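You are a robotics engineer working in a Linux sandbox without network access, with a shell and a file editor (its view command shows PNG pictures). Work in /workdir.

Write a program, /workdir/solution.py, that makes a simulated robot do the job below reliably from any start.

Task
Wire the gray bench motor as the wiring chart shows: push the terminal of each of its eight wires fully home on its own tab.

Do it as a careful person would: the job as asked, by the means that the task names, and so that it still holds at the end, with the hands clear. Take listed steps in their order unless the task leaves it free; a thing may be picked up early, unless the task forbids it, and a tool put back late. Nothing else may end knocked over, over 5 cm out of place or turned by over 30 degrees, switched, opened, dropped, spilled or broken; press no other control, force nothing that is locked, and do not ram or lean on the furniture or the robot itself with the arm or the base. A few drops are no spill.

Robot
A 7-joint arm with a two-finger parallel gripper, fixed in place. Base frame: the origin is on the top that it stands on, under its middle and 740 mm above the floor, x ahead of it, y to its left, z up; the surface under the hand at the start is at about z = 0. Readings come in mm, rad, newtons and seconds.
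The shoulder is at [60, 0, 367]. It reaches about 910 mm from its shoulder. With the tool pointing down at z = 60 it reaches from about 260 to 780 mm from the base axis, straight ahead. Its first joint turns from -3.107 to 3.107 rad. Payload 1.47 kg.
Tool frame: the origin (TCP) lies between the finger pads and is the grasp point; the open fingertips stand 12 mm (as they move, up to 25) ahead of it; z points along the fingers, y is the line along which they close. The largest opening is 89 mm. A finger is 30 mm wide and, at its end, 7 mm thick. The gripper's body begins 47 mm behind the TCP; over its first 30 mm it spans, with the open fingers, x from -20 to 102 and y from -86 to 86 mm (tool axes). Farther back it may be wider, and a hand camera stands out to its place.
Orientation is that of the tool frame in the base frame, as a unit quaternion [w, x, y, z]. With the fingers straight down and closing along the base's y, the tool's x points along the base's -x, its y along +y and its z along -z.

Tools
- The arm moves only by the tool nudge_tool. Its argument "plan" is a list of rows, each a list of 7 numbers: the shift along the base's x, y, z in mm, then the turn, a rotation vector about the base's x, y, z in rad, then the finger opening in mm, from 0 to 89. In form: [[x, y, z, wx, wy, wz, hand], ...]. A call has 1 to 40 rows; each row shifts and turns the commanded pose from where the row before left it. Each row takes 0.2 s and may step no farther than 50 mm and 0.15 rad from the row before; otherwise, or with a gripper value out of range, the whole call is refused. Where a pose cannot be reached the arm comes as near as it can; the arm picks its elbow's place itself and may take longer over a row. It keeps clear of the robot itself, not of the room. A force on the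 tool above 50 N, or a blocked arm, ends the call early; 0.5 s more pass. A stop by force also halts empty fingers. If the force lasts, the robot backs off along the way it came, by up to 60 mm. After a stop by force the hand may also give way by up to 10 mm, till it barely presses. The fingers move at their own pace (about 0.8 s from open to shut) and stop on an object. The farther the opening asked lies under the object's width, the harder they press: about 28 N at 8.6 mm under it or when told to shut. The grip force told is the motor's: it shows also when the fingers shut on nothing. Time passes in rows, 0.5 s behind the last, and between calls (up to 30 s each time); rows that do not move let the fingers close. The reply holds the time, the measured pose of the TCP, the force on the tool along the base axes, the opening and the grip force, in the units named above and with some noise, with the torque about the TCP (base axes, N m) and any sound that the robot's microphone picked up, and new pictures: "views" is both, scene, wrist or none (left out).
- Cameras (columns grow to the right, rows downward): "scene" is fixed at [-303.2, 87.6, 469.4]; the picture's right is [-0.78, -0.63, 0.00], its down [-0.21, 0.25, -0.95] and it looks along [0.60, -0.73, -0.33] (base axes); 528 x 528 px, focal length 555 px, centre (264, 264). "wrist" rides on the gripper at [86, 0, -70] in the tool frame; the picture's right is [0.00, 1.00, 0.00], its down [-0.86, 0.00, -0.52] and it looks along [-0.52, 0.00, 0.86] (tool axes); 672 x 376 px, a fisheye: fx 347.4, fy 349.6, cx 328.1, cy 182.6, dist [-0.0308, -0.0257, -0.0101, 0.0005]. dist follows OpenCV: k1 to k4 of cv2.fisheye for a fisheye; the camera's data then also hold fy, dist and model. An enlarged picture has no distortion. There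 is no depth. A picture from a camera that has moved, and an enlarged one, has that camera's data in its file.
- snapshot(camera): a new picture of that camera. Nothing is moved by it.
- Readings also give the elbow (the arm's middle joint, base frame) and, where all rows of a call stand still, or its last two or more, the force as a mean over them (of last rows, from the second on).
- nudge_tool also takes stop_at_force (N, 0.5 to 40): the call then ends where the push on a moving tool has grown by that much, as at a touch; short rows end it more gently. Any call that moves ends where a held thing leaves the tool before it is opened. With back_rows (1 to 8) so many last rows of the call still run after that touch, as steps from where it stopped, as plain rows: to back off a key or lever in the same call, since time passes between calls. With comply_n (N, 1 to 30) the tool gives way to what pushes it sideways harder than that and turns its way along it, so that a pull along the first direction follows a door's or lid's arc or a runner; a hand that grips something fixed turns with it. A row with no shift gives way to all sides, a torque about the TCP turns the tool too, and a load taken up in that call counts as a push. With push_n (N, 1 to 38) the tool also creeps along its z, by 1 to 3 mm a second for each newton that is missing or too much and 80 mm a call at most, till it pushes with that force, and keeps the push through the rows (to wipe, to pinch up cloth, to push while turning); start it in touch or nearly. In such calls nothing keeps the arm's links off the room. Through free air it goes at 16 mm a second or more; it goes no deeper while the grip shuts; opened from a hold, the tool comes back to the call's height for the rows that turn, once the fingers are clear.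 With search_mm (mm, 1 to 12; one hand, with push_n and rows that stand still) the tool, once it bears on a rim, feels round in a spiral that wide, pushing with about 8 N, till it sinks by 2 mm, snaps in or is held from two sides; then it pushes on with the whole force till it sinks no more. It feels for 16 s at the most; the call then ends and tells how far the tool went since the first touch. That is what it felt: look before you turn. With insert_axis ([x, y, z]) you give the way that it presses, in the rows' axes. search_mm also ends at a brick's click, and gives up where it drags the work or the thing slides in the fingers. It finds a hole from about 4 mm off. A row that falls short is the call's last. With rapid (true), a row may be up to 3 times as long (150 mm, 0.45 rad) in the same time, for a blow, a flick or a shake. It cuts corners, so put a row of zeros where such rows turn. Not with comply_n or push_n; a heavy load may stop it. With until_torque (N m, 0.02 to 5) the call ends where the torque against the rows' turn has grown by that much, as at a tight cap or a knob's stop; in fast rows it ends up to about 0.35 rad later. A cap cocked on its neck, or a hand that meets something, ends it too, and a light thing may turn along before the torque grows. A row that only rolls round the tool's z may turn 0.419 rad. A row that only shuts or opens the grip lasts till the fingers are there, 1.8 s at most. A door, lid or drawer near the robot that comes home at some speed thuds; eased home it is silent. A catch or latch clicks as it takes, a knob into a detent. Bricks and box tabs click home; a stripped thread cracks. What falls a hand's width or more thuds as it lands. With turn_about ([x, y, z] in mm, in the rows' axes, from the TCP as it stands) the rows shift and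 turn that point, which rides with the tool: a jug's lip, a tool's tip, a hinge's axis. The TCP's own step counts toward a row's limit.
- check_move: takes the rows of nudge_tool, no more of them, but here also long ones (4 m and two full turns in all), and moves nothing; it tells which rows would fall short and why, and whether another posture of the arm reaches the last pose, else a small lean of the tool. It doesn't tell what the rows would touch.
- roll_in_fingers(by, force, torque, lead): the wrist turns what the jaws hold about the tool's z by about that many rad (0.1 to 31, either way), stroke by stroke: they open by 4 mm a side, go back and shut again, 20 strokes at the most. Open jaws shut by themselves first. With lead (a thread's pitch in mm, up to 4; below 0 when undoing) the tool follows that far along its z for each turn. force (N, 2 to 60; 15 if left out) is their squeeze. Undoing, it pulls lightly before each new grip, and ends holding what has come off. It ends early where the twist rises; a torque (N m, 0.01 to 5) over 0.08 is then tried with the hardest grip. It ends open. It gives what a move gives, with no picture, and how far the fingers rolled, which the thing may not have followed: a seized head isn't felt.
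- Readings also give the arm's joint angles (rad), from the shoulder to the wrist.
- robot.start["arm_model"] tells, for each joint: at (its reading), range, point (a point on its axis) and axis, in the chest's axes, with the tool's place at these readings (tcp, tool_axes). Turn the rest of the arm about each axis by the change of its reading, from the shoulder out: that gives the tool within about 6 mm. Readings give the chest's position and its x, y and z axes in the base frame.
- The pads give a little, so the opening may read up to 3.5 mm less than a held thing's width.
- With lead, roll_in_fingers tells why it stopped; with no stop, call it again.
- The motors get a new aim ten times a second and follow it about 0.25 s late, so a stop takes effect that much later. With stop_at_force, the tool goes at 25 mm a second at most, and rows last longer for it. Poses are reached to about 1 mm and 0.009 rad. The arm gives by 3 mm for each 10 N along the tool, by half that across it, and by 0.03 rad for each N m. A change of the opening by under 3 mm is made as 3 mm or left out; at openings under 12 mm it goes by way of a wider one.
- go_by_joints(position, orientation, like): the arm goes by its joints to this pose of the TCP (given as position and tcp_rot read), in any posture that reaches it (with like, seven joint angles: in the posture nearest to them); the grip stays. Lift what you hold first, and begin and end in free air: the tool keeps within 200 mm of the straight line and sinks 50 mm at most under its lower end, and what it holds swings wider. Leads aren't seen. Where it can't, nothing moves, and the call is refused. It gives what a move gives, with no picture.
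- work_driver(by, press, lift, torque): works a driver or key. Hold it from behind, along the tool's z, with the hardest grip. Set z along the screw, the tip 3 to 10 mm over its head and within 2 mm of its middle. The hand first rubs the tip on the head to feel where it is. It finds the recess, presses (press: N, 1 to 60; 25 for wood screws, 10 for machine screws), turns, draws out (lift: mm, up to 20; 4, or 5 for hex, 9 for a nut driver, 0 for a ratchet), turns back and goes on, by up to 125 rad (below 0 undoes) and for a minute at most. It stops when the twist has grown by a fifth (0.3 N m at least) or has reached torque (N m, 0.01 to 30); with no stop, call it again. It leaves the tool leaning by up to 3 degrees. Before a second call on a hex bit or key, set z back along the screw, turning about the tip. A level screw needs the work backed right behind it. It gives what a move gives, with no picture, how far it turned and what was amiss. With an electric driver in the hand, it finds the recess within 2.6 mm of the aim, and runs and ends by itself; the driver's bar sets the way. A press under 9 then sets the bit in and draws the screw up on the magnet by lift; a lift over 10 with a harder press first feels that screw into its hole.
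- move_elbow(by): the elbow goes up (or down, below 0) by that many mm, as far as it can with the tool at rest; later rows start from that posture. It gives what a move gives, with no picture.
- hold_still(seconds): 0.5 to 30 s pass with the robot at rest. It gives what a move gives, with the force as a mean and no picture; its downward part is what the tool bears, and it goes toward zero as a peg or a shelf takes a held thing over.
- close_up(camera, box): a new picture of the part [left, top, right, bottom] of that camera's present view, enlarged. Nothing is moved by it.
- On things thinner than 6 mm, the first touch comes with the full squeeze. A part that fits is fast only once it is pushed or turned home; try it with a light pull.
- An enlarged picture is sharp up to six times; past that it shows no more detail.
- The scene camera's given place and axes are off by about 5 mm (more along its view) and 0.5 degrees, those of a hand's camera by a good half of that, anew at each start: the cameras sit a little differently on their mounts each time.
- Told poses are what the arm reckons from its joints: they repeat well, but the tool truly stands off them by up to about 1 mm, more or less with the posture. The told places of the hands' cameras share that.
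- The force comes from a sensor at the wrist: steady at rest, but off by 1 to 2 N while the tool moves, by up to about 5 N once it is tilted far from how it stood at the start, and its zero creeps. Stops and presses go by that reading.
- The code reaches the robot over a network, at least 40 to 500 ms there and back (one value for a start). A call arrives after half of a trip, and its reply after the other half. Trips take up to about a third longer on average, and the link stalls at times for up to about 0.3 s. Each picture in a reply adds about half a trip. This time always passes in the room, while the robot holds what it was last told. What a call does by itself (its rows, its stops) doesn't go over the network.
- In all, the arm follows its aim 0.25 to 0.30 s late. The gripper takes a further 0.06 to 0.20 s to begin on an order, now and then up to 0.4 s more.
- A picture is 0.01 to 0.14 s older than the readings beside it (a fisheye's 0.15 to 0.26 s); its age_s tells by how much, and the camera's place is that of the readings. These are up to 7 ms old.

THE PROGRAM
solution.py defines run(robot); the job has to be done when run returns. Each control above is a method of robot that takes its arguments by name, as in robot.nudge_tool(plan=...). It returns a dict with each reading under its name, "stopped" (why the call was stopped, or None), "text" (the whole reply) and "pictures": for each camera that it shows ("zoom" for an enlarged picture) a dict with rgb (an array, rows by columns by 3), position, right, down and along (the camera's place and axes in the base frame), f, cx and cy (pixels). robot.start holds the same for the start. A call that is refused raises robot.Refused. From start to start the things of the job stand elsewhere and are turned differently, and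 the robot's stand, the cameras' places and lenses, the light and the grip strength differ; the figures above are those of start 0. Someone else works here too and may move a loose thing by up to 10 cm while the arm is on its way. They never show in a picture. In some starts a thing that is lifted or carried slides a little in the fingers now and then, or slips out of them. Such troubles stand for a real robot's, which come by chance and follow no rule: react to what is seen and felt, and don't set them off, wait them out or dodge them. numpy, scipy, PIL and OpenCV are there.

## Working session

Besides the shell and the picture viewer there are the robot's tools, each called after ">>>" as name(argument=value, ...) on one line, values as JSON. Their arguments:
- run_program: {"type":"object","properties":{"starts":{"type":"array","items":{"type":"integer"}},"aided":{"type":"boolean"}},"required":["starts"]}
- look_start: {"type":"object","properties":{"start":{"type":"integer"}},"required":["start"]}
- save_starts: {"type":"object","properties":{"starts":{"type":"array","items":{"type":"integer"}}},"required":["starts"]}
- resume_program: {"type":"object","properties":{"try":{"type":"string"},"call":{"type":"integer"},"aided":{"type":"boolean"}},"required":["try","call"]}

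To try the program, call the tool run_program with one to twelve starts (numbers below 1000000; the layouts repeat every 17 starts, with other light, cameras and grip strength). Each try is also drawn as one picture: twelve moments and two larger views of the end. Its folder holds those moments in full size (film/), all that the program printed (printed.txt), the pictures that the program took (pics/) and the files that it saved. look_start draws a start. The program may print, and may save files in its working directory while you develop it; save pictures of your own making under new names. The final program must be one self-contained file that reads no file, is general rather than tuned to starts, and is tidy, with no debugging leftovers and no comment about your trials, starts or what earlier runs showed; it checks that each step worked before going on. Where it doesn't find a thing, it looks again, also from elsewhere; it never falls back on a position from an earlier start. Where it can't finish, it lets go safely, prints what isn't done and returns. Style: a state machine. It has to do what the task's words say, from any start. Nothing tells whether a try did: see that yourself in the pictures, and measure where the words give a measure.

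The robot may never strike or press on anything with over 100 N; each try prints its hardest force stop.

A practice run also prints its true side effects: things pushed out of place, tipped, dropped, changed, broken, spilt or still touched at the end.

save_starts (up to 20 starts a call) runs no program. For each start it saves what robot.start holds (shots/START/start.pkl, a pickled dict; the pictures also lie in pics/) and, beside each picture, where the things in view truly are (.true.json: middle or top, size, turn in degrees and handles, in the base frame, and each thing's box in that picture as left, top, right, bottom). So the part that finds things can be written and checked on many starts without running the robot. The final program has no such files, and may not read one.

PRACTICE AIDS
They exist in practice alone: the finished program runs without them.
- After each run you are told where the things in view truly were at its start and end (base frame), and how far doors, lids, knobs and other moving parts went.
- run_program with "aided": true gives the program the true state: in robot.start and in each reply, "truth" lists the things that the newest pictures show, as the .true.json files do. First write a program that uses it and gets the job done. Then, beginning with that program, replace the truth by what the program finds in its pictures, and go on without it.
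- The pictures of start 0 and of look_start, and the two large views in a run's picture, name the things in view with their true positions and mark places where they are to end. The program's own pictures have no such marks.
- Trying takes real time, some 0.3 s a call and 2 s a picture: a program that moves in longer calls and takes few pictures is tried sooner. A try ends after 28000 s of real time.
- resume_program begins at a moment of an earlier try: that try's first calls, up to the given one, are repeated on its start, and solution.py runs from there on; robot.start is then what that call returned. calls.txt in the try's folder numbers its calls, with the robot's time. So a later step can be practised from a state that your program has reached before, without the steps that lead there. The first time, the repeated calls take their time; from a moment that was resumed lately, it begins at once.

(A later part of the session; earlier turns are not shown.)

>>> run_program(starts=[491,497,492,490,508,483,484,488,495,482,493,509], aided=true)

```text
start 491: the program ran to its end; ended at 784 s after 503 calls; force stops 0; side effects: none; picture: runs/053_start491/film.png
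truly, at the start (base frame, mm): white motor wire middle [319.0, -406.0, 12.0]; white spade terminal middle [313.0, -465.0, 3.0], turned -174.0 degrees; black motor wire middle [292.0, -382.0, 9.0]; black spade terminal middle [239.0, -449.0, 3.0], turned -178.0 degrees; green motor wire middle [266.0, -374.0, 7.0]; green spade terminal middle [191.0, -461.0, 3.0], turned -175.0 degrees; red motor wire middle [341.0, -612.0, 21.0]; red spade terminal middle [335.0, -584.0, 3.0], turned 0.0 degrees; orange motor wire middle [314.0, -611.0, 10.0]; orange spade terminal middle [280.0, -557.0, 3.0], turned 5.0 degrees; brown motor wire middle [294.0, -618.0, 8.0]; brown spade terminal middle [249.0, -544.0, 3.0], turned 0.0 degrees; blue motor wire middle [281.0, -655.0, 7.0]; blue spade terminal middle [222.0, -593.0, 3.0], turned 3.0 degrees; yellow motor wire middle [253.0, -637.0, 7.0]; yellow spade terminal middle [183.0, -527.0, 3.0], turned 2.0 degrees
truly, at the end (base frame, mm): white motor wire middle [312.0, -448.0, 58.0]; white spade terminal middle [346.0, -478.0, 98.0], turned -90.0 degrees; black motor wire middle [303.0, -419.0, 46.0]; black spade terminal middle [346.0, -448.0, 98.0], turned -90.0 degrees; green motor wire middle [294.0, -466.0, 38.0]; green spade terminal middle [346.0, -540.0, 98.0], turned -90.0 degrees; red motor wire middle [318.0, -548.0, 43.0]; red spade terminal middle [346.0, -521.0, 56.0], turned -90.0 degrees; orange motor wire middle [309.0, -573.0, 26.0]; orange spade terminal middle [346.0, -551.0, 56.0], turned -90.0 degrees; brown motor wire middle [301.0, -551.0, 22.0]; brown spade terminal middle [346.0, -491.0, 56.0], turned -90.0 degrees; blue motor wire middle [293.0, -563.0, 36.0]; blue spade terminal middle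 [346.0, -508.0, 98.0], turned -90.0 degrees; yellow motor wire middle [277.0, -542.0, 16.0]; yellow spade terminal middle [346.0, -461.0, 56.0], turned -90.0 degrees
The step set_down did not work: stopped in row 14: the held thing left the tool; the commanded pose is now the measured one
All eight terminals are home.

start 497: the program ran to its end; ended at 850 s after 542 calls; force stops 0; side effects: none; picture: runs/053_start497/film.png
truly, at the start (base frame, mm): white motor wire middle [258.0, -361.0, 12.0]; white spade terminal middle [231.0, -422.0, 3.0], turned 178.0 degrees; black motor wire middle [252.0, -317.0, 9.0]; black spade terminal middle [208.0, -370.0, 3.0], turned -173.0 degrees; green motor wire middle [226.0, -306.0, 8.0]; green spade terminal middle [159.0, -380.0, 3.0], turned 179.0 degrees; red motor wire middle [293.0, -564.0, 22.0]; red spade terminal middle [284.0, -538.0, 3.0], turned 4.0 degrees; orange motor wire middle [260.0, -549.0, 10.0]; orange spade terminal middle [227.0, -483.0, 3.0], turned -6.0 degrees; brown motor wire middle [250.0, -587.0, 8.0]; brown spade terminal middle [208.0, -535.0, 3.0], turned 2.0 degrees; blue motor wire middle [230.0, -589.0, 7.0]; blue spade terminal middle [166.0, -504.0, 3.0], turned 4.0 degrees; yellow motor wire middle [203.0, -600.0, 6.0]; yellow spade terminal middle [104.0, -506.0, 3.0], turned -2.0 degrees
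truly, at the end (base frame, mm): white motor wire middle [261.0, -397.0, 60.0]; white spade terminal middle [296.0, -428.0, 98.0], turned -90.0 degrees; black motor wire middle [251.0, -368.0, 50.0]; black spade terminal middle [296.0, -398.0, 98.0], turned -90.0 degrees; green motor wire middle [242.0, -423.0, 38.0]; green spade terminal middle [296.0, -490.0, 98.0], turned -90.0 degrees; red motor wire middle [273.0, -513.0, 38.0]; red spade terminal middle [296.0, -471.0, 56.0], turned -90.0 degrees; orange motor wire middle [263.0, -530.0, 25.0]; orange spade terminal middle [296.0, -501.0, 56.0], turned -90.0 degrees; brown motor wire middle [246.0, -497.0, 30.0]; brown spade terminal middle [296.0, -441.0, 56.0], turned -90.0 degrees; blue motor wire middle [245.0, -522.0, 36.0]; blue spade terminal middle [296.0, -458.0, 98.0], turned -90.0 degrees; yellow motor wire middle [229.0, -498.0, 17.0]; yellow spade terminal middle [296.0, -411.0, 56.0], turned -90.0 degrees
All eight terminals are home.

start 492: the program ran to its end; ended at 952 s after 535 calls; force stops 0; side effects: none; picture: runs/053_start492/film.png
truly, at the start (base frame, mm): white motor wire middle [282.0, -393.0, 12.0]; white spade terminal middle [272.0, -442.0, 3.0], turned 176.0 degrees; black motor wire middle [250.0, -372.0, 9.0]; black spade terminal middle [199.0, -431.0, 3.0], turned 177.0 degrees; green motor wire middle [224.0, -368.0, 8.0]; green spade terminal middle [152.0, -454.0, 3.0], turned -179.0 degrees; red motor wire middle [272.0, -578.0, 12.0]; red spade terminal middle [276.0, -530.0, 3.0], turned 4.0 degrees; orange motor wire middle [259.0, -607.0, 10.0]; orange spade terminal middle [233.0, -550.0, 3.0], turned -6.0 degrees; brown motor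 wire middle [248.0, -635.0, 8.0]; brown spade terminal middle [203.0, -579.0, 3.0], turned -4.0 degrees; blue motor wire middle [231.0, -634.0, 7.0]; blue spade terminal middle [174.0, -546.0, 3.0], turned 4.0 degrees; yellow motor wire middle [210.0, -657.0, 6.0]; yellow spade terminal middle [128.0, -567.0, 3.0], turned -8.0 degrees
truly, at the end (base frame, mm): white motor wire middle [261.0, -449.0, 60.0]; white spade terminal middle [296.0, -478.0, 98.0], turned -90.0 degrees; black motor wire middle [252.0, -420.0, 46.0]; black spade terminal middle [296.0, -448.0, 98.0], turned -90.0 degrees; green motor wire middle [243.0, -467.0, 38.0]; green spade terminal middle [296.0, -540.0, 98.0], turned -90.0 degrees; red motor wire middle [268.0, -552.0, 42.0]; red spade terminal middle [296.0, -521.0, 56.0], turned -90.0 degrees; orange motor wire middle [257.0, -575.0, 31.0]; orange spade terminal middle [296.0, -551.0, 56.0], turned -90.0 degrees; brown motor wire middle [247.0, -542.0, 24.0]; brown spade terminal middle [296.0, -491.0, 56.0], turned -90.0 degrees; blue motor wire middle [244.0, -569.0, 35.0]; blue spade terminal middle [296.0, -508.0, 98.0], turned -90.0 degrees; yellow motor wire middle [228.0, -545.0, 17.0]; yellow spade terminal middle [296.0, -461.0, 56.0], turned -90.0 degrees
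All eight terminals are home.

start 490: the program ran to its end; ended at 970 s after 536 calls; force stops 0; side effects: none; picture: runs/053_start490/film.png
truly, at the start (base frame, mm): white motor wire middle [331.0, -341.0, 12.0]; white spade terminal middle [325.0, -389.0, 3.0], turned -180.0 degrees; black motor wire middle [298.0, -331.0, 9.0]; black spade terminal middle [253.0, -400.0, 3.0], turned -175.0 degrees; green motor wire middle [277.0, -312.0, 8.0]; green spade terminal middle [212.0, -393.0, 3.0], turned -179.0 degrees; red motor wire middle [318.0, -538.0, 13.0]; red spade terminal middle [311.0, -493.0, 3.0], turned -8.0 degrees; orange motor wire middle [312.0, -564.0, 10.0]; orange spade terminal middle [281.0, -514.0, 3.0], turned -3.0 degrees; brown motor wire middle [295.0, -571.0, 8.0]; brown spade terminal middle [248.0, -499.0, 3.0], turned 5.0 degrees; blue motor wire middle [278.0, -598.0, 7.0]; blue spade terminal middle [217.0, -527.0, 3.0], turned -2.0 degrees; yellow motor wire middle [263.0, -622.0, 6.0]; yellow spade terminal middle [184.0, -547.0, 3.0], turned -5.0 degrees
truly, at the end (base frame, mm): white motor wire middle [310.0, -398.0, 63.0]; white spade terminal middle [346.0, -428.0, 98.0], turned -90.0 degrees; black motor wire middle [303.0, -369.0, 44.0]; black spade terminal middle [346.0, -398.0, 98.0], turned -90.0 degrees; green motor wire middle [292.0, -419.0, 38.0]; green spade terminal middle [346.0, -490.0, 98.0], turned -90.0 degrees; red motor wire middle [315.0, -501.0, 43.0]; red spade terminal middle [346.0, -471.0, 56.0], turned -90.0 degrees; orange motor wire middle [306.0, -526.0, 33.0]; orange spade terminal middle [346.0, -501.0, 56.0], turned -90.0 degrees; brown motor wire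 middle [297.0, -494.0, 23.0]; brown spade terminal middle [346.0, -441.0, 56.0], turned -90.0 degrees; blue motor wire middle [292.0, -515.0, 36.0]; blue spade terminal middle [346.0, -458.0, 98.0], turned -90.0 degrees; yellow motor wire middle [278.0, -490.0, 16.0]; yellow spade terminal middle [346.0, -411.0, 56.0], turned -90.0 degrees
All eight terminals are home.

start 508: the program ran to its end; ended at 798 s after 502 calls; force stops 0; side effects: none; picture: runs/053_start508/film.png
truly, at the start (base frame, mm): white motor wire middle [319.0, -406.0, 12.0]; white spade terminal middle [313.0, -465.0, 3.0], turned -174.0 degrees; black motor wire middle [292.0, -382.0, 9.0]; black spade terminal middle [239.0, -449.0, 3.0], turned -178.0 degrees; green motor wire middle [266.0, -374.0, 7.0]; green spade terminal middle [191.0, -461.0, 3.0], turned -175.0 degrees; red motor wire middle [341.0, -612.0, 21.0]; red spade terminal middle [335.0, -584.0, 3.0], turned 0.0 degrees; orange motor wire middle [314.0, -611.0, 10.0]; orange spade terminal middle [280.0, -557.0, 3.0], turned 5.0 degrees; brown motor wire middle [294.0, -618.0, 8.0]; brown spade terminal middle [249.0, -544.0, 3.0], turned 0.0 degrees; blue motor wire middle [281.0, -655.0, 7.0]; blue spade terminal middle [222.0, -593.0, 3.0], turned 3.0 degrees; yellow motor wire middle [253.0, -637.0, 7.0]; yellow spade terminal middle [183.0, -527.0, 3.0], turned 2.0 degrees
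truly, at the end (base frame, mm): white motor wire middle [312.0, -448.0, 58.0]; white spade terminal middle [346.0, -478.0, 98.0], turned -90.0 degrees; black motor wire middle [303.0, -419.0, 46.0]; black spade terminal middle [346.0, -448.0, 98.0], turned -90.0 degrees; green motor wire middle [293.0, -467.0, 38.0]; green spade terminal middle [346.0, -540.0, 98.0], turned -90.0 degrees; red motor wire middle [317.0, -550.0, 44.0]; red spade terminal middle [346.0, -521.0, 56.0], turned -90.0 degrees; orange motor wire middle [309.0, -578.0, 28.0]; orange spade terminal middle [346.0, -551.0, 56.0], turned -90.0 degrees; brown motor wire middle [299.0, -546.0, 23.0]; brown spade terminal middle [346.0, -491.0, 56.0], turned -90.0 degrees; blue motor wire middle [293.0, -563.0, 36.0]; blue spade terminal middle [346.0, -508.0, 98.0], turned -90.0 degrees; yellow motor wire middle [277.0, -543.0, 16.0]; yellow spade terminal middle [346.0, -461.0, 56.0], turned -90.0 degrees
All eight terminals are home.

start 483: the program ran to its end; ended at 674 s after 442 calls; force stops 0; side effects: none; picture: runs/053_start483/film.png
truly, at the start (base frame, mm): white motor wire middle [321.0, -382.0, 13.0]; white spade terminal middle [286.0, -415.0, 3.0], turned -177.0 degrees; black motor wire middle [302.0, -360.0, 9.0]; black spade terminal middle [249.0, -403.0, 3.0], turned 180.0 degrees; green motor wire middle [257.0, -383.0, 9.0]; green spade terminal middle [173.0, -475.0, 3.0], turned -179.0 degrees; red motor wire middle [328.0, -606.0, 15.0]; red spade terminal middle [306.0, -574.0, 3.0], turned -1.0 degrees; orange motor wire middle [309.0, -607.0, 10.0]; orange spade terminal middle [276.0, -550.0, 3.0], turned -4.0 degrees; brown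 motor wire middle [295.0, -626.0, 8.0]; brown spade terminal middle [246.0, -560.0, 3.0], turned 1.0 degrees; blue motor wire middle [279.0, -644.0, 7.0]; blue spade terminal middle [216.0, -567.0, 3.0], turned 3.0 degrees; yellow motor wire middle [257.0, -654.0, 6.0]; yellow spade terminal middle [168.0, -563.0, 3.0], turned -7.0 degrees
truly, at the end (base frame, mm): white motor wire middle [310.0, -444.0, 67.0]; white spade terminal middle [346.0, -478.0, 98.0], turned -90.0 degrees; black motor wire middle [301.0, -420.0, 50.0]; black spade terminal middle [346.0, -448.0, 98.0], turned -90.0 degrees; green motor wire middle [293.0, -466.0, 38.0]; green spade terminal middle [346.0, -540.0, 98.0], turned -90.0 degrees; red motor wire middle [315.0, -549.0, 44.0]; red spade terminal middle [346.0, -521.0, 56.0], turned -90.0 degrees; orange motor wire middle [308.0, -577.0, 29.0]; orange spade terminal middle [346.0, -551.0, 56.0], turned -90.0 degrees; brown motor wire middle [297.0, -545.0, 23.0]; brown spade terminal middle [346.0, -491.0, 56.0], turned -90.0 degrees; blue motor wire middle [294.0, -569.0, 37.0]; blue spade terminal middle [346.0, -508.0, 98.0], turned -90.0 degrees; yellow motor wire middle [278.0, -546.0, 17.0]; yellow spade terminal middle [346.0, -461.0, 56.0], turned -90.0 degrees
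Not sure: the terminal on the RUN tab was not seen to be fully home.

start 484: the program ran to its end; ended at 834 s after 538 calls; force stops 0; side effects: none; picture: runs/053_start484/film.png
truly, at the start (base frame, mm): white motor wire middle [281.0, -434.0, 13.0]; white spade terminal middle [262.0, -473.0, 3.0], turned 173.0 degrees; black motor wire middle [261.0, -425.0, 9.0]; black spade terminal middle [225.0, -491.0, 3.0], turned 176.0 degrees; green motor wire middle [214.0, -431.0, 8.0]; green spade terminal middle [141.0, -526.0, 3.0], turned -173.0 degrees; red motor wire middle [287.0, -664.0, 18.0]; red spade terminal middle [261.0, -646.0, 3.0], turned 4.0 degrees; orange motor wire middle [260.0, -656.0, 10.0]; orange spade terminal middle [227.0, -599.0, 3.0], turned 1.0 degrees; brown motor wire middle [248.0, -691.0, 8.0]; brown spade terminal middle [207.0, -646.0, 3.0], turned -5.0 degrees; blue motor wire middle [226.0, -681.0, 8.0]; blue spade terminal middle [170.0, -592.0, 3.0], turned -8.0 degrees; yellow motor wire middle [209.0, -689.0, 6.0]; yellow spade terminal middle [129.0, -579.0, 3.0], turned -8.0 degrees
truly, at the end (base frame, mm): white motor wire middle [261.0, -501.0, 61.0]; white spade terminal middle [296.0, -528.0, 98.0], turned -90.0 degrees; black motor wire middle [253.0, -474.0, 44.0]; black spade terminal middle [296.0, -498.0, 98.0], turned -90.0 degrees; green motor wire middle [244.0, -515.0, 37.0]; green spade terminal middle [296.0, -590.0, 98.0], turned -90.0 degrees; red motor wire middle [265.0, -599.0, 42.0]; red spade terminal middle [296.0, -571.0, 56.0], turned -90.0 degrees; orange motor wire middle [259.0, -624.0, 25.0]; orange spade terminal middle [296.0, -601.0, 56.0], turned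 -90.0 degrees; brown motor wire middle [245.0, -593.0, 32.0]; brown spade terminal middle [296.0, -541.0, 56.0], turned -90.0 degrees; blue motor wire middle [246.0, -623.0, 37.0]; blue spade terminal middle [296.0, -558.0, 98.0], turned -90.0 degrees; yellow motor wire middle [230.0, -601.0, 17.0]; yellow spade terminal middle [296.0, -511.0, 56.0], turned -90.0 degrees
All eight terminals are home.

start 488: the program ran to its end; ended at 1025 s after 572 calls; force stops 0; side effects: none; picture: runs/053_start488/film.png
truly, at the start (base frame, mm): white motor wire middle [274.0, -391.0, 12.0]; white spade terminal middle [255.0, -438.0, 3.0], turned -175.0 degrees; black motor wire middle [255.0, -386.0, 9.0]; black spade terminal middle [225.0, -459.0, 3.0], turned 175.0 degrees; green motor wire middle [223.0, -361.0, 8.0]; green spade terminal middle [139.0, -438.0, 3.0], turned 173.0 degrees; red motor wire middle [274.0, -590.0, 13.0]; red spade terminal middle [272.0, -547.0, 3.0], turned -3.0 degrees; orange motor wire middle [256.0, -596.0, 10.0]; orange spade terminal middle [236.0, -530.0, 3.0], turned -1.0 degrees; brown motor wire middle [249.0, -635.0, 8.0]; brown spade terminal middle [207.0, -580.0, 3.0], turned -8.0 degrees; blue motor wire middle [229.0, -638.0, 7.0]; blue spade terminal middle [171.0, -553.0, 3.0], turned -6.0 degrees; yellow motor wire middle [213.0, -650.0, 6.0]; yellow spade terminal middle [137.0, -549.0, 3.0], turned 0.0 degrees
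truly, at the end (base frame, mm): white motor wire middle [260.0, -448.0, 61.0]; white spade terminal middle [296.0, -478.0, 98.0], turned -90.0 degrees; black motor wire middle [253.0, -425.0, 43.0]; black spade terminal middle [296.0, -448.0, 98.0], turned -90.0 degrees; green motor wire middle [243.0, -469.0, 38.0]; green spade terminal middle [296.0, -540.0, 98.0], turned -90.0 degrees; red motor wire middle [270.0, -556.0, 37.0]; red spade terminal middle [296.0, -521.0, 56.0], turned -90.0 degrees; orange motor wire middle [259.0, -572.0, 25.0]; orange spade terminal middle [296.0, -551.0, 56.0], turned -90.0 degrees; brown motor wire middle [246.0, -547.0, 27.0]; brown spade terminal middle [296.0, -491.0, 56.0], turned -90.0 degrees; blue motor wire middle [243.0, -570.0, 36.0]; blue spade terminal middle [296.0, -508.0, 98.0], turned -90.0 degrees; yellow motor wire middle [228.0, -546.0, 17.0]; yellow spade terminal middle [296.0, -461.0, 56.0], turned -90.0 degrees
All eight terminals are home.

start 495: the program ran to its end; ended at 856 s after 524 calls; force stops 0; side effects: none; picture: runs/053_start495/film.png
truly, at the start (base frame, mm): white motor wire middle [447.0, 273.0, 12.0]; white spade terminal middle [500.0, 259.0, 3.0], turned -88.0 degrees; black motor wire middle [428.0, 248.0, 9.0]; black spade terminal middle [493.0, 202.0, 3.0], turned -88.0 degrees; green motor wire middle [405.0, 218.0, 8.0]; green spade terminal middle [471.0, 128.0, 3.0], turned -90.0 degrees; red motor wire middle [637.0, 274.0, 13.0]; red spade terminal middle [592.0, 271.0, 3.0], turned 97.0 degrees; orange motor wire middle [676.0, 265.0, 10.0]; orange spade terminal middle [646.0, 226.0, 3.0], turned 89.0 degrees; brown motor wire middle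 [661.0, 240.0, 9.0]; brown spade terminal middle [582.0, 200.0, 3.0], turned 87.0 degrees; blue motor wire middle [703.0, 233.0, 7.0]; blue spade terminal middle [636.0, 178.0, 3.0], turned 90.0 degrees; yellow motor wire middle [695.0, 220.0, 6.0]; yellow spade terminal middle [585.0, 160.0, 3.0], turned 98.0 degrees
truly, at the end (base frame, mm): white motor wire middle [497.0, 260.0, 61.0]; white spade terminal middle [528.0, 295.0, 98.0], turned 0.0 degrees; black motor wire middle [470.0, 252.0, 46.0]; black spade terminal middle [498.0, 295.0, 98.0], turned 0.0 degrees; green motor wire middle [519.0, 243.0, 38.0]; green spade terminal middle [590.0, 295.0, 98.0], turned 0.0 degrees; red motor wire middle [599.0, 267.0, 36.0]; red spade terminal middle [571.0, 295.0, 56.0], turned 0.0 degrees; orange motor wire middle [624.0, 256.0, 32.0]; orange spade terminal middle [601.0, 295.0, 56.0], turned 0.0 degrees; brown motor wire middle [598.0, 248.0, 24.0]; brown spade terminal middle [541.0, 295.0, 56.0], turned 0.0 degrees; blue motor wire middle [616.0, 243.0, 37.0]; blue spade terminal middle [558.0, 295.0, 98.0], turned 0.0 degrees; yellow motor wire middle [599.0, 226.0, 17.0]; yellow spade terminal middle [511.0, 295.0, 56.0], turned 0.0 degrees
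All eight terminals are home.

start 482: the program ran to its end; ended at 1015 s after 541 calls; force stops 0; side effects: none; picture: runs/053_start482/film.png
truly, at the start (base frame, mm): white motor wire middle [324.0, -380.0, 12.0]; white spade terminal middle [305.0, -408.0, 3.0], turned -175.0 degrees; black motor wire middle [312.0, -386.0, 10.0]; black spade terminal middle [279.0, -466.0, 3.0], turned 174.0 degrees; green motor wire middle [269.0, -366.0, 8.0]; green spade terminal middle [175.0, -440.0, 3.0], turned -174.0 degrees; red motor wire middle [326.0, -598.0, 14.0]; red spade terminal middle [312.0, -559.0, 3.0], turned 6.0 degrees; orange motor wire middle [317.0, -627.0, 10.0]; orange spade terminal middle [282.0, -598.0, 3.0], turned -2.0 degrees; brown motor wire middle [307.0, -624.0, 8.0]; brown spade terminal middle [280.0, -552.0, 3.0], turned -5.0 degrees; blue motor wire middle [283.0, -630.0, 7.0]; blue spade terminal middle [231.0, -538.0, 3.0], turned 2.0 degrees; yellow motor wire middle [254.0, -642.0, 6.0]; yellow spade terminal middle [163.0, -539.0, 3.0], turned -3.0 degrees
truly, at the end (base frame, mm): white motor wire middle [310.0, -452.0, 66.0]; white spade terminal middle [346.0, -478.0, 98.0], turned -90.0 degrees; black motor wire middle [305.0, -424.0, 39.0]; black spade terminal middle [346.0, -448.0, 98.0], turned -90.0 degrees; green motor wire middle [296.0, -455.0, 40.0]; green spade terminal middle [346.0, -540.0, 98.0], turned -90.0 degrees; red motor wire middle [316.0, -552.0, 41.0]; red spade terminal middle [346.0, -521.0, 56.0], turned -90.0 degrees; orange motor wire middle [309.0, -577.0, 35.0]; orange spade terminal middle [346.0, -551.0, 56.0], turned -90.0 degrees; brown motor wire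 middle [297.0, -546.0, 23.0]; brown spade terminal middle [346.0, -491.0, 56.0], turned -90.0 degrees; blue motor wire middle [296.0, -572.0, 35.0]; blue spade terminal middle [346.0, -508.0, 98.0], turned -90.0 degrees; yellow motor wire middle [279.0, -549.0, 17.0]; yellow spade terminal middle [346.0, -461.0, 56.0], turned -90.0 degrees
All eight terminals are home.

start 493: the program ran to its end; ended at 794 s after 471 calls; force stops 0; side effects: none; picture: runs/053_start493/film.png
truly, at the start (base frame, mm): white motor wire middle [225.0, -399.0, 12.0]; white spade terminal middle [210.0, -454.0, 3.0], turned 175.0 degrees; black motor wire middle [198.0, -386.0, 9.0]; black spade terminal middle [158.0, -458.0, 3.0], turned -179.0 degrees; green motor wire middle [160.0, -368.0, 8.0]; green spade terminal middle [70.0, -444.0, 3.0], turned 180.0 degrees; red motor wire middle [234.0, -612.0, 17.0]; red spade terminal middle [210.0, -589.0, 3.0], turned 0.0 degrees; orange motor wire middle [209.0, -605.0, 10.0]; orange spade terminal middle [176.0, -545.0, 3.0], turned -1.0 degrees; brown motor wire middle [192.0, -615.0, 8.0]; brown spade terminal middle [145.0, -538.0, 3.0], turned 6.0 degrees; blue motor wire middle [184.0, -657.0, 7.0]; blue spade terminal middle [123.0, -596.0, 3.0], turned 8.0 degrees; yellow motor wire middle [161.0, -667.0, 6.0]; yellow spade terminal middle [72.0, -587.0, 3.0], turned 7.0 degrees
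truly, at the end (base frame, mm): white motor wire middle [211.0, -448.0, 58.0]; white spade terminal middle [246.0, -478.0, 98.0], turned -90.0 degrees; black motor wire middle [203.0, -422.0, 44.0]; black spade terminal middle [246.0, -448.0, 98.0], turned -90.0 degrees; green motor wire middle [193.0, -466.0, 39.0]; green spade terminal middle [246.0, -540.0, 98.0], turned -90.0 degrees; red motor wire middle [216.0, -547.0, 44.0]; red spade terminal middle [246.0, -521.0, 56.0], turned -90.0 degrees; orange motor wire middle [208.0, -576.0, 29.0]; orange spade terminal middle [246.0, -551.0, 56.0], turned -90.0 degrees; brown motor wire middle [198.0, -546.0, 23.0]; brown spade terminal middle [246.0, -491.0, 56.0], turned -90.0 degrees; blue motor wire middle [193.0, -563.0, 37.0]; blue spade terminal middle [246.0, -508.0, 98.0], turned -90.0 degrees; yellow motor wire middle [177.0, -541.0, 16.0]; yellow spade terminal middle [246.0, -461.0, 56.0], turned -90.0 degrees
All eight terminals are home.

start 509: the program ran to its end; ended at 994 s after 535 calls; force stops 0; side effects: none; picture: runs/053_start509/film.png
truly, at the start (base frame, mm): white motor wire middle [282.0, -393.0, 12.0]; white spade terminal middle [271.0, -442.0, 3.0], turned 176.0 degrees; black motor wire middle [250.0, -372.0, 9.0]; black spade terminal middle [198.0, -431.0, 3.0], turned 177.0 degrees; green motor wire middle [224.0, -368.0, 8.0]; green spade terminal middle [152.0, -454.0, 3.0], turned -179.0 degrees; red motor wire middle [272.0, -578.0, 12.0]; red spade terminal middle [276.0, -530.0, 3.0], turned 4.0 degrees; orange motor wire middle [259.0, -607.0, 10.0]; orange spade terminal middle [233.0, -550.0, 3.0], turned -7.0 degrees; brown motor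 wire middle [248.0, -635.0, 8.0]; brown spade terminal middle [202.0, -579.0, 3.0], turned -4.0 degrees; blue motor wire middle [231.0, -635.0, 7.0]; blue spade terminal middle [174.0, -546.0, 3.0], turned 4.0 degrees; yellow motor wire middle [209.0, -657.0, 6.0]; yellow spade terminal middle [128.0, -567.0, 3.0], turned -8.0 degrees
truly, at the end (base frame, mm): white motor wire middle [261.0, -449.0, 60.0]; white spade terminal middle [296.0, -478.0, 98.0], turned -90.0 degrees; black motor wire middle [252.0, -420.0, 47.0]; black spade terminal middle [296.0, -448.0, 98.0], turned -90.0 degrees; green motor wire middle [243.0, -467.0, 38.0]; green spade terminal middle [296.0, -540.0, 98.0], turned -90.0 degrees; red motor wire middle [269.0, -555.0, 40.0]; red spade terminal middle [296.0, -521.0, 56.0], turned -90.0 degrees; orange motor wire middle [257.0, -575.0, 30.0]; orange spade terminal middle [296.0, -551.0, 56.0], turned -90.0 degrees; brown motor wire middle [247.0, -542.0, 24.0]; brown spade terminal middle [296.0, -491.0, 56.0], turned -90.0 degrees; blue motor wire middle [243.0, -569.0, 35.0]; blue spade terminal middle [296.0, -508.0, 98.0], turned -90.0 degrees; yellow motor wire middle [228.0, -545.0, 17.0]; yellow spade terminal middle [296.0, -461.0, 56.0], turned -90.0 degrees
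All eight terminals are home.
```

```bash
cd /workdir; python dev/sm.py '053*' | cut -c1-150; grep -n "seat " runs/053_start483/log.txt | cut -c1-220
```

```text
# 053_start482

c1 v1 find_motor None
c60 v15 t4 move s2 w17 x4 rest-94,48
c91 v19 t6 move s1 w17 x-4 rest-154,-54
c123 v23 t2 move ends63 w35 x10 lean0.21,0.02 rest-76,6
c152 v27 t2 plug s10 w17 x-12 snap0.3,-0.1,-0.9
c198 v33 t3 plug s55 w17 x-12 down2.16 snap0.4,-0.1,-0.7
c245 v39 t1 plug s12 w17 x-12 sweep-12,0 snap0.6,-0.2,-0.3
c296 v46 t0 plug s1 w17 x-12 snap-0.3,-0.1,-0.9
c329 v49 inspect 0 [0.0 0 2 0.92] [-0.0 0 -0 0.91] [-0.1 -0 -0 0.97] [0.1 -1 -1 0.96]
c354 v55 t5 plug s26 w14 x8 lean0.07,0.01 snap-0.6,-0.1,-1.0
c400 v61 t4 plug s7 w17 x8 sweep0,0 snap0.7,-0.2,-0.2
c450 v68 t6 plug s0 w17 x-8 snap0.1,-0.2,-0.6
c495 v74 t7 plug s0 w17 x8 snap-0.0,-0.1,0.0
c527 v77 inspect 7 [-0.0 0 1 0.85] [-0.1 0 1 0.8] [-0.1 -1 -0 0.84] [0.0 0 -1 0.82] [-0.2 1 0 0.75] [-0.1 0 1 0.84] [-0.2 0 -1 0.88] [-0.2 1 -0 0.89] 
# 053_start483

c1 v1 find_motor None
c59 v15 t2 plug s33 w17 x-12 lean0.12,-0.0 down-1.35 snap1.0,-0.2,0.7
c104 v21 t3 plug s32 w14 x-12 sweep-6,0 down-1.05 snap-0.1,0.0,-0.6
c155 v28 t1 plug s31 w14 x-12 down-1.15 snap-0.1,-0.1,-0.9
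c200 v34 t0 plug s1 w17 x-12 down-1.15 snap-0.2,-0.2,-0.3
c233 v37 inspect 0 [0.0 -1 -0 0.96] [-0.2 0 2 0.95] [-0.4 -0 -3 0.97] [0.1 -0 -0 0.95]
c259 v43 t5 plug s7 w17 x8 down-0.9 snap-0.5,0.1,-1.8
c304 v49 t4 plug s1 w17 x8 snap0.3,-0.2,-0.5
c349 v55 t6 plug s7 w17 x-8 down-1.15 snap-0.2,-0.1,0.1
c395 v61 t7 plug s1 w17 x8 down-1.08 snap0.8,0.1,-0.5
c428 v64 inspect 7 [0.2 -0 0 0.94] [0.0 0 1 0.93] [-0.3 -0 -2 0.88] [0.2 -0 -0 0.82] [0.2 -0 0 0.8] [0.3 0 -1 0.9] [0.3 -0 -2 0.85] [0.3 -1 -1 0.84] E
# 053_start484

c1 v1 find_motor None
c59 v15 t5 move ends64 w35 x10 lean0.21,-0.02 rest-58,114
c88 v19 t6 move s1 w17 x-4 rest-154,-48
c119 v23 t2 move ends75 w35 x10 lean0.21,0.02 rest-76,6
c148 v27 t2 plug s36 w19 x-12 hold0.93 x2.0 p-2 r0 snap4.2,0.3,-1.7
c196 v33 t3 plug s12 w17 x-12 sweep-6,0 snap0.2,0.0,-0.3
c247 v40 t1 plug s1 w17 x-12 snap1.6,0.2,-0.6
c294 v46 t0 plug s44 w17 x-12 lean0.12,-0.02 down-0.83 snap0.5,-0.1,-0.2
c328 v49 inspect 0 [0.2 -1 1 0.95] [0.0 0 -0 0.95] [0.0 -1 -1 0.95] [0.3 -0 -0 0.93]
c354 v55 t5 plug s48 w19 x7 lean-0.04,-0.05 snap1.0,-0.1,0.5
c400 v61 t4 plug s3 w17 x8 snap-0.4,-0.1,-0.8
c445 v67 t6 plug s1 w17 x-8 snap0.4,0.1,-0.6
c492 v73 t7 plug s1 w17 x8 snap-1.0,0.3,-0.9
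c524 v76 inspect 7 [0.1 -1 1 0.9] [-0.1 -0 -1 0.91] [-0.2 -1 -2 0.86] [0.1 -0 -0 0.84] [-0.2 0 -2 0.81] [0.0 -0 -0 0.9] [-0.1 -0 -1 0.86] [-0.2 -0 -2 
# 053_start488

c1 v1 find_motor None
c59 v15 t5 move s34 w17 x12 lean0.07,0.01 rest-64,108
c90 v19 t6 move s1 w17 x-4 rest-148,-84
c122 v23 t2 move ends67 w35 x10 lean0.31,-0.01 rest-82,-144 rest-70,-150 rest-76,-144 rest-70,-144 rest-88,-138
c153 v27 t2 plug s3 w17 x-12 snap-0.3,0.3,-0.2
c199 v33 t3 plug s18 w17 x-12 sweep-12,0 snap0.4,0.2,-0.3
c251 v40 t1 plug s1 w17 x-12 snap-0.1,0.1,-0.5
c296 v46 t0 plug s33 w14 x-12 snap-0.2,-0.1,-0.4
c329 v49 inspect 0 [-0.1 0 -0 0.96] [-0.2 0 1 0.96] [-0.1 -0 1 0.96] [0.1 0 -0 0.95]
c355 v55 t5 plug s63 w17 x7 lean-0.01,-0.03 snap0.8,0.1,-0.4
c398 v61 t4 plug s38 w17 x12 lean0.07,-0.02 sweep-6,0
c434 v67 t4 plug s92 w17 x8 snap0.7,-0.1,-0.7
c480 v73 t6 plug s1 w17 x-8 snap0.1,0.1,-0.3
c525 v79 t7 plug s2 w17 x8 snap1.2,0.2,-0.0
c558 v82 inspect 7 [0.1 -1 1 0.94] [-0.1 0 0 0.92] [-0.1 -1 -0 0.9] [-0.1 0 0 0.76] [-0.2 0 -1 0.79] [0.1 0 -1 0.88] [-0.0 -0 -1 0.89] [0.0 0 -2 0.87]
# 053_start490

c1 v1 find_motor None
c59 v15 t5 move ends73 w35 x10 lean0.31,-0.0 rest-76,96
c88 v19 t2 move ends63 w35 x10 lean0.21,-0.03 rest-82,-6
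c117 v23 t2 move s32 w17 x18 lean0.07,0.01 rest-64,-102
c148 v27 t2 plug s3 w17 x-12 snap0.1,-0.3,-0.4
c194 v33 t3 plug s45 w17 x-12 lean-0.12,-0.0 sweep0,0 snap1.0,-0.1,-0.4
c244 v40 t1 plug s7 w19 x-12 sweep0,0 snap0.3,0.0,-0.7
c295 v47 t0 plug s1 w17 x-12 snap-0.3,-0.3,-0.3
c328 v50 inspect 0 [0.0 -0 1 0.97] [-0.1 0 -0 0.97] [-0.2 -0 1 0.96] [-0.1 -1 -1 0.96]
c353 v56 t5 plug s7 w17 x8 lean-0.04,-0.06 snap1.8,-0.1,0.2
c399 v62 t4 plug s2 w17 x8 snap1.0,-0.1,-0.9
c444 v68 t6 plug s11 w17 x-8 snap0.7,-0.1,0.0
c490 v74 t7 plug s1 w17 x8 snap0.0,-0.2,-0.4
c522 v77 inspect 7 [0.2 -1 2 0.88] [-0.1 1 -0 0.93] [-0.2 -0 1 0.9] [0.1 0 -1 0.85] [0.1 0 -1 0.8] [0.1 -0 -0 0.92] [0.1 -0 -1 0.87] [-0.0 -0 -1 0.88]
# 053_start491

c1 v1 find_motor None
c59 v15 t5 move ends67 w35 x10 lean0.31,0.03 rest-94,72 BLOCKED F14
c87 v19 t2 move SLV96 w23 x7 lean0.5,0.0 rest-64,-102
c118 v23 t2 plug s38 w14 x-12 lean0.06,0.03 down1.13 snap0.8,-0.6,-0.9
c165 v29 t3 plug s6 w17 x-12 sweep-6,0 snap0.1,-0.4,-1.0
c216 v36 t1 plug s1 w17 x-12 snap0.7,-0.1,-1.1
c262 v42 t0 plug s1 w17 x-12 snap1.6,-0.4,-0.7
c296 v45 inspect 0 [0.2 0 -1 0.91] [0.0 0 1 0.94] [-0.0 -0 0 0.96] [0.3 -0 0 0.94]
c321 v51 t5 plug s17 w17 x7 lean0.11,-0.05 snap-0.5,-0.2,-0.6
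c366 v57 t4 plug s1 w17 x8 snap-0.8,-0.3,-0.9
c412 v63 t6 plug s7 w19 x-8 snap-0.0,-0.6,-0.3
c457 v69 t7 plug s1 w17 x8 snap-1.0,-0.5,-0.9
c489 v72 inspect 7 [0.4 -1 0 0.87] [0.0 0 1 0.91] [-0.0 -1 -0 0.86] [0.5 -0 2 0.82] [0.1 0 -1 0.85] [0.3 0 -0 0.91] [0.2 0 -1 0.9] [0.1 0 -1 0.91] END
# 053_start492

c1 v1 find_motor None
c59 v15 t5 move ends70 w35 x10 lean0.31,-0.02 rest-70,102
c88 v19 t6 move s1 w17 x-4 rest-154,-24
c119 v23 t2 move SLV76 w23 x7 lean0.59,0.05 rest-70,-96
c150 v27 t2 plug s14 w17 x-12 hold0.86 x-0.27 p10 r0 snap-0.3,-0.5,1.2
c197 v33 t3 plug s64 w14 x-12 lean-0.12,0.02 sweep-12,-6 snap0.8,-0.3,-0.3
c248 v40 t1 plug s1 w17 x-12 snap1.8,-0.6,-0.6
c294 v46 t0 plug s1 w17 x-12 snap2.1,-0.7,-0.3
c328 v49 inspect 0 [0.3 0 0 0.95] [0.2 0 -1 0.95] [0.1 -0 1 0.96] [0.4 0 -2 0.96]
c354 v55 t5 plug s5 w17 x8 snap-0.6,-0.7,-1.2
c399 v61 t4 plug s1 w17 x8 snap-0.4,-0.6,-0.8
c443 v67 t6 plug s0 w17 x-8 snap0.7,-0.6,-0.5
c489 v73 t7 plug s1 w17 x8 snap-1.5,-0.3,-0.4
c521 v76 inspect 7 [-0.1 0 0 0.92] [-0.2 0 -1 0.89] [-0.2 -1 0 0.87] [0.0 0 -1 0.84] [-0.1 0 1 0.78] [0.1 0 -1 0.9] [0.1 0 -1 0.85] [0.1 0 -1 0.9] END
# 053_start493

c1 v1 find_motor None
c60 v15 t5 move ends64 w35 x10 lean0.21,-0.02 rest-76,96
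c89 v19 t2 plug s70 w14 x-12 lean0.12,-0.0 down-0.99 snap-0.6,-0.0,-0.3
c135 v25 t3 plug s11 w17 x-12 sweep-12,0 hold0.87 x-2.27 p12 r0 snap-0.3,-0.3,0.4
c185 v32 t1 plug s0 w17 x-12 down-0.83 snap0.5,-0.1,-1.1
c231 v38 t0 plug s0 w17 x-12 down-1.02 snap-0.8,-0.0,-0.8
c264 v41 inspect 0 [0.1 0 1 0.91] [-0.1 1 -1 0.93] [-0.0 -0 0 0.97] [0.3 -0 -0 0.97]
c289 v47 t5 plug s31 w14 x8 lean-0.15,-0.04 down-1.12 snap2.0,-0.2,0.7
c335 v53 t4 plug s1 w17 x8 snap0.7,-0.3,-0.5
c379 v59 t6 plug s2 w17 x-8 down-0.81 snap-0.3,-0.2,-0.5
c425 v65 t7 plug s0 w17 x8 snap0.8,-0.1,-0.6
c457 v68 inspect 7 [0.1 -1 2 0.88] [-0.1 0 -1 0.93] [-0.3 -2 -1 0.87] [0.1 -0 1 0.73] [0.0 -0 -1 0.79] [-0.3 0 0 0.84] [-0.0 -0 -1 0.82] [-0.0 -1 -0 0
# 053_start495

c1 v1 find_motor None
c60 v15 t5 move ends64 w35 x10 lean0.21,0.01 rest-82,96
c89 v19 t6 move s52 w17 x-4 down2.27 rest-124,-150
c119 v23 t2 move ends67 w35 x10 lean0.31,0.04 rest-82,-42
c148 v27 t2 plug s29 w17 x-12 lean0.05,0.05 snap0.1,-0.9,-0.5
c194 v33 t3 plug s1 w17 x-12 snap-0.5,-0.2,-0.6
c239 v39 t1 plug s1 w17 x-12 snap2.7,-0.8,-0.6
c285 v45 t0 plug s15 w17 x-12 lean0.07,0.02 down-1.06 snap1.3,-0.8,-0.6
c318 v48 inspect 0 [-0.1 0 -2 0.94] [-0.2 0 -0 0.9] [-0.3 0 0 0.92] [-0.1 -1 -0 0.96]
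c344 v54 t5 plug s19 w17 x7 lean-0.05,0.05 hold0.6 x0.5 p-0 r0 snap1.0,-1.0,0.0
c389 v60 t4 plug s2 w17 x8 snap-0.5,-0.8,-1.0
c433 v66 t6 plug s8 w19 x-8 snap0.2,-0.8,-0.5
c478 v72 t7 plug s1 w17 x8 snap-0.4,-0.9,-0.5
c510 v75 inspect 7 [0.0 0 2 0.84] [-0.1 1 1 0.78] [-0.0 -1 -0 0.73] [0.1 -0 0 0.79] [-0.1 1 -0 0.64] [-0.2 0 0 0.86] [-0.2 1 0 0.79] [-0.2 1 -0 0.84] 
# 053_start497

c1 v1 find_motor None
c74 v18 t5 move s5 w17 x4 rest-100,42
c105 v22 t2 move SLV80 w23 x7 lean0.59,0.04 rest-70,-150
c137 v26 t2 plug s1 w17 x-12 down4.22
c162 v30 t2 plug s97 w17 x-12 down3.03 hold0.9 x0.99 p6 r0 snap1.1,-0.0,-0.6
c209 v36 t3 plug s1 w17 x-12 snap0.2,-0.2,-0.5
c256 v42 t1 plug s0 w17 x-12 hold0.86 x0.25 p4 r0 snap0.3,-0.0,-0.6
c301 v48 t0 plug s0 w17 x-12 snap0.3,0.3,0.1
c334 v51 inspect 0 [0.2 -0 -1 0.92] [-0.1 -0 2 0.94] [-0.1 -0 -1 0.96] [0.3 0 0 0.94]
c360 v57 t5 plug s2 w17 x8 lean-0.04,0.12 down-1.48 snap1.3,0.0,-0.7
c405 v63 t4 plug s1 w17 x8 snap-0.1,0.3,-1.6
c450 v69 t6 plug s2 w17 x-8 snap2.8,0.2,-1.2
c496 v75 t7 plug s1 w17 x8 snap0.4,0.2,-0.7
c528 v78 inspect 7 [0.5 -1 -1 0.87] [0.2 -1 1 0.79] [0.1 -1 -2 0.85] [0.5 0 1 0.91] [0.4 -2 -0 0.75] [0.1 -0 -2 0.82] [0.4 -1 -0 0.77] [0.5 -1 0 0.78]
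# 053_start508

c1 v1 find_motor None
c59 v15 t5 move ends67 w35 x10 lean0.31,0.03 rest-94,72
c88 v19 t2 move SLV98 w23 x7 lean0.5,0.0 down0.86 rest-64,-90
c119 v23 t2 plug s25 w14 x-12 lean0.07,0.02 snap0.0,-0.2,-0.5
c165 v29 t3 plug s2 w17 x-12 sweep0,0 snap-0.1,-0.2,-0.7
c215 v36 t1 plug s1 w17 x-12 snap0.6,0.1,-0.7
c262 v42 t0 plug s1 w17 x-12 snap-0.3,-0.3,-0.5
c295 v45 inspect 0 [0.1 0 0 0.92] [-0.3 0 -1 0.95] [-0.2 -0 0 0.97] [-0.0 -0 2 0.98]
c320 v51 t5 plug s4 w17 x8 snap-0.8,-0.1,-0.4
c366 v57 t4 plug s1 w17 x8 snap-1.1,-0.0,-1.0
c411 v63 t6 plug s6 w17 x-8 snap-0.1,-0.0,-0.6
c456 v69 t7 plug s1 w17 x8 snap-0.8,-0.0,-0.6
c488 v72 inspect 7 [-0.1 -0 0 0.94] [-0.2 0 -1 0.9] [-0.5 -1 1 0.91] [0.2 -0 2 0.82] [-0.2 0 -2 0.81] [0.0 0 -0 0.92] [-0.0 0 -1 0.88] [-0.2 0 -1 0.9]
# 053_start509

c1 v1 find_motor None
c60 v15 t5 move ends68 w35 x10 lean0.31,-0.02 rest-70,102
c89 v19 t6 move s1 w17 x-4 down-0.82 rest-154,-30
c120 v23 t2 move SLV75 w23 x7 lean0.59,0.05 down-0.82 rest-70,-90
c152 v27 t2 plug s13 w17 x-12 hold0.92 x0.5 p4 r0 snap0.5,-0.0,-0.4
c197 v33 t3 plug s68 w14 x-12 lean-0.12,0.02 sweep-18,0 down-0.92 snap-0.1,-0.1,-0.3
c249 v40 t1 plug s1 w17 x-12 snap0.5,-0.1,-1.1
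c294 v46 t0 plug s1 w17 x-12 snap0.3,0.1,-0.7
c327 v49 inspect 0 [0.1 -0 -0 0.96] [0.1 0 1 0.95] [0.0 -0 0 0.94] [0.1 -1 -1 0.91]
c353 v55 t5 plug s6 w17 x8 hold0.83 x-0.0 p4 r0 snap-0.2,-0.7,-0.9
c398 v61 t4 plug s1 w17 x8 snap1.2,-0.1,-0.7
c443 v67 t6 plug s6 w19 x-8 hold0.97 x-0.51 p6 r0 snap0.2,-0.3,-1.0
c489 v73 t7 plug s1 w17 x8 snap0.0,-0.3,-1.0
c521 v76 inspect 7 [0.1 -1 0 0.93] [-0.0 1 0 0.91] [0.1 -0 2 0.83] [0.3 -0 -1 0.82] [-0.1 1 -0 0.77] [-0.0 0 -2 0.87] [0.0 0 1 0.85] [0.1 0 -0 0.88] E
257:[338s c245] seat [-13.5  45.   56. ] (array([ 0.04, -0.21,  0.41]), array([-0.7, -0.1,  0.2])) 0.96
258:[338s c245] seat [-13.5  15.   56. ] (array([-0.22, -0.3 ,  0.21]), array([0.3, 2. , 0.5])) 0.95
259:[338s c245] seat [-13.5 -15.   56. ] (array([-0.44, -0.32,  0.98]), array([-0.3, -2.7, -0. ])) 0.97
260:[338s c245] seat [-13.5 -45.   56. ] (array([ 0.08, -0.07,  0.63]), array([-0.4, -0.1,  0. ])) 0.95
483:[664s c440] seat [-13.5  45.   56. ] (array([ 0.21, -0.17,  0.37]), array([-0.5,  0.3,  0.2])) 0.94
484:[664s c440] seat [-13.5  15.   56. ] (array([ 0.01, -0.27,  0.1 ]), array([0.5, 1.3, 0.3])) 0.93
485:[664s c440] seat [-13.5 -15.   56. ] (array([-0.31, -0.33,  0.82]), array([-0.3, -2.3, -0.3])) 0.88
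486:[664s c440] seat [-13.5 -45.   56. ] (array([ 0.2 , -0.09,  0.5 ]), array([-0.3, -0.1,  0.1])) 0.82
487:[664s c440] seat [-13.5  58.   98. ] (array([ 0.25, -0.32,  0.03]), array([-0.1,  0.2, -0. ])) 0.8
488:[664s c440] seat [-13.5  28.   98. ] (array([ 0.34, -0.31,  0.2 ]), array([ 0.1, -1. , -0. ])) 0.9
489:[664s c440] seat [-13.5  -2.   98. ] (array([ 0.35, -0.3 ,  0.35]), array([-0. , -1.6, -0.2])) 0.85
490:[664s c440] seat [-13.5 -34.   98. ] (array([ 0.27, -0.18,  0.18]), array([-0.6, -0.7,  0.3])) 0.84
```

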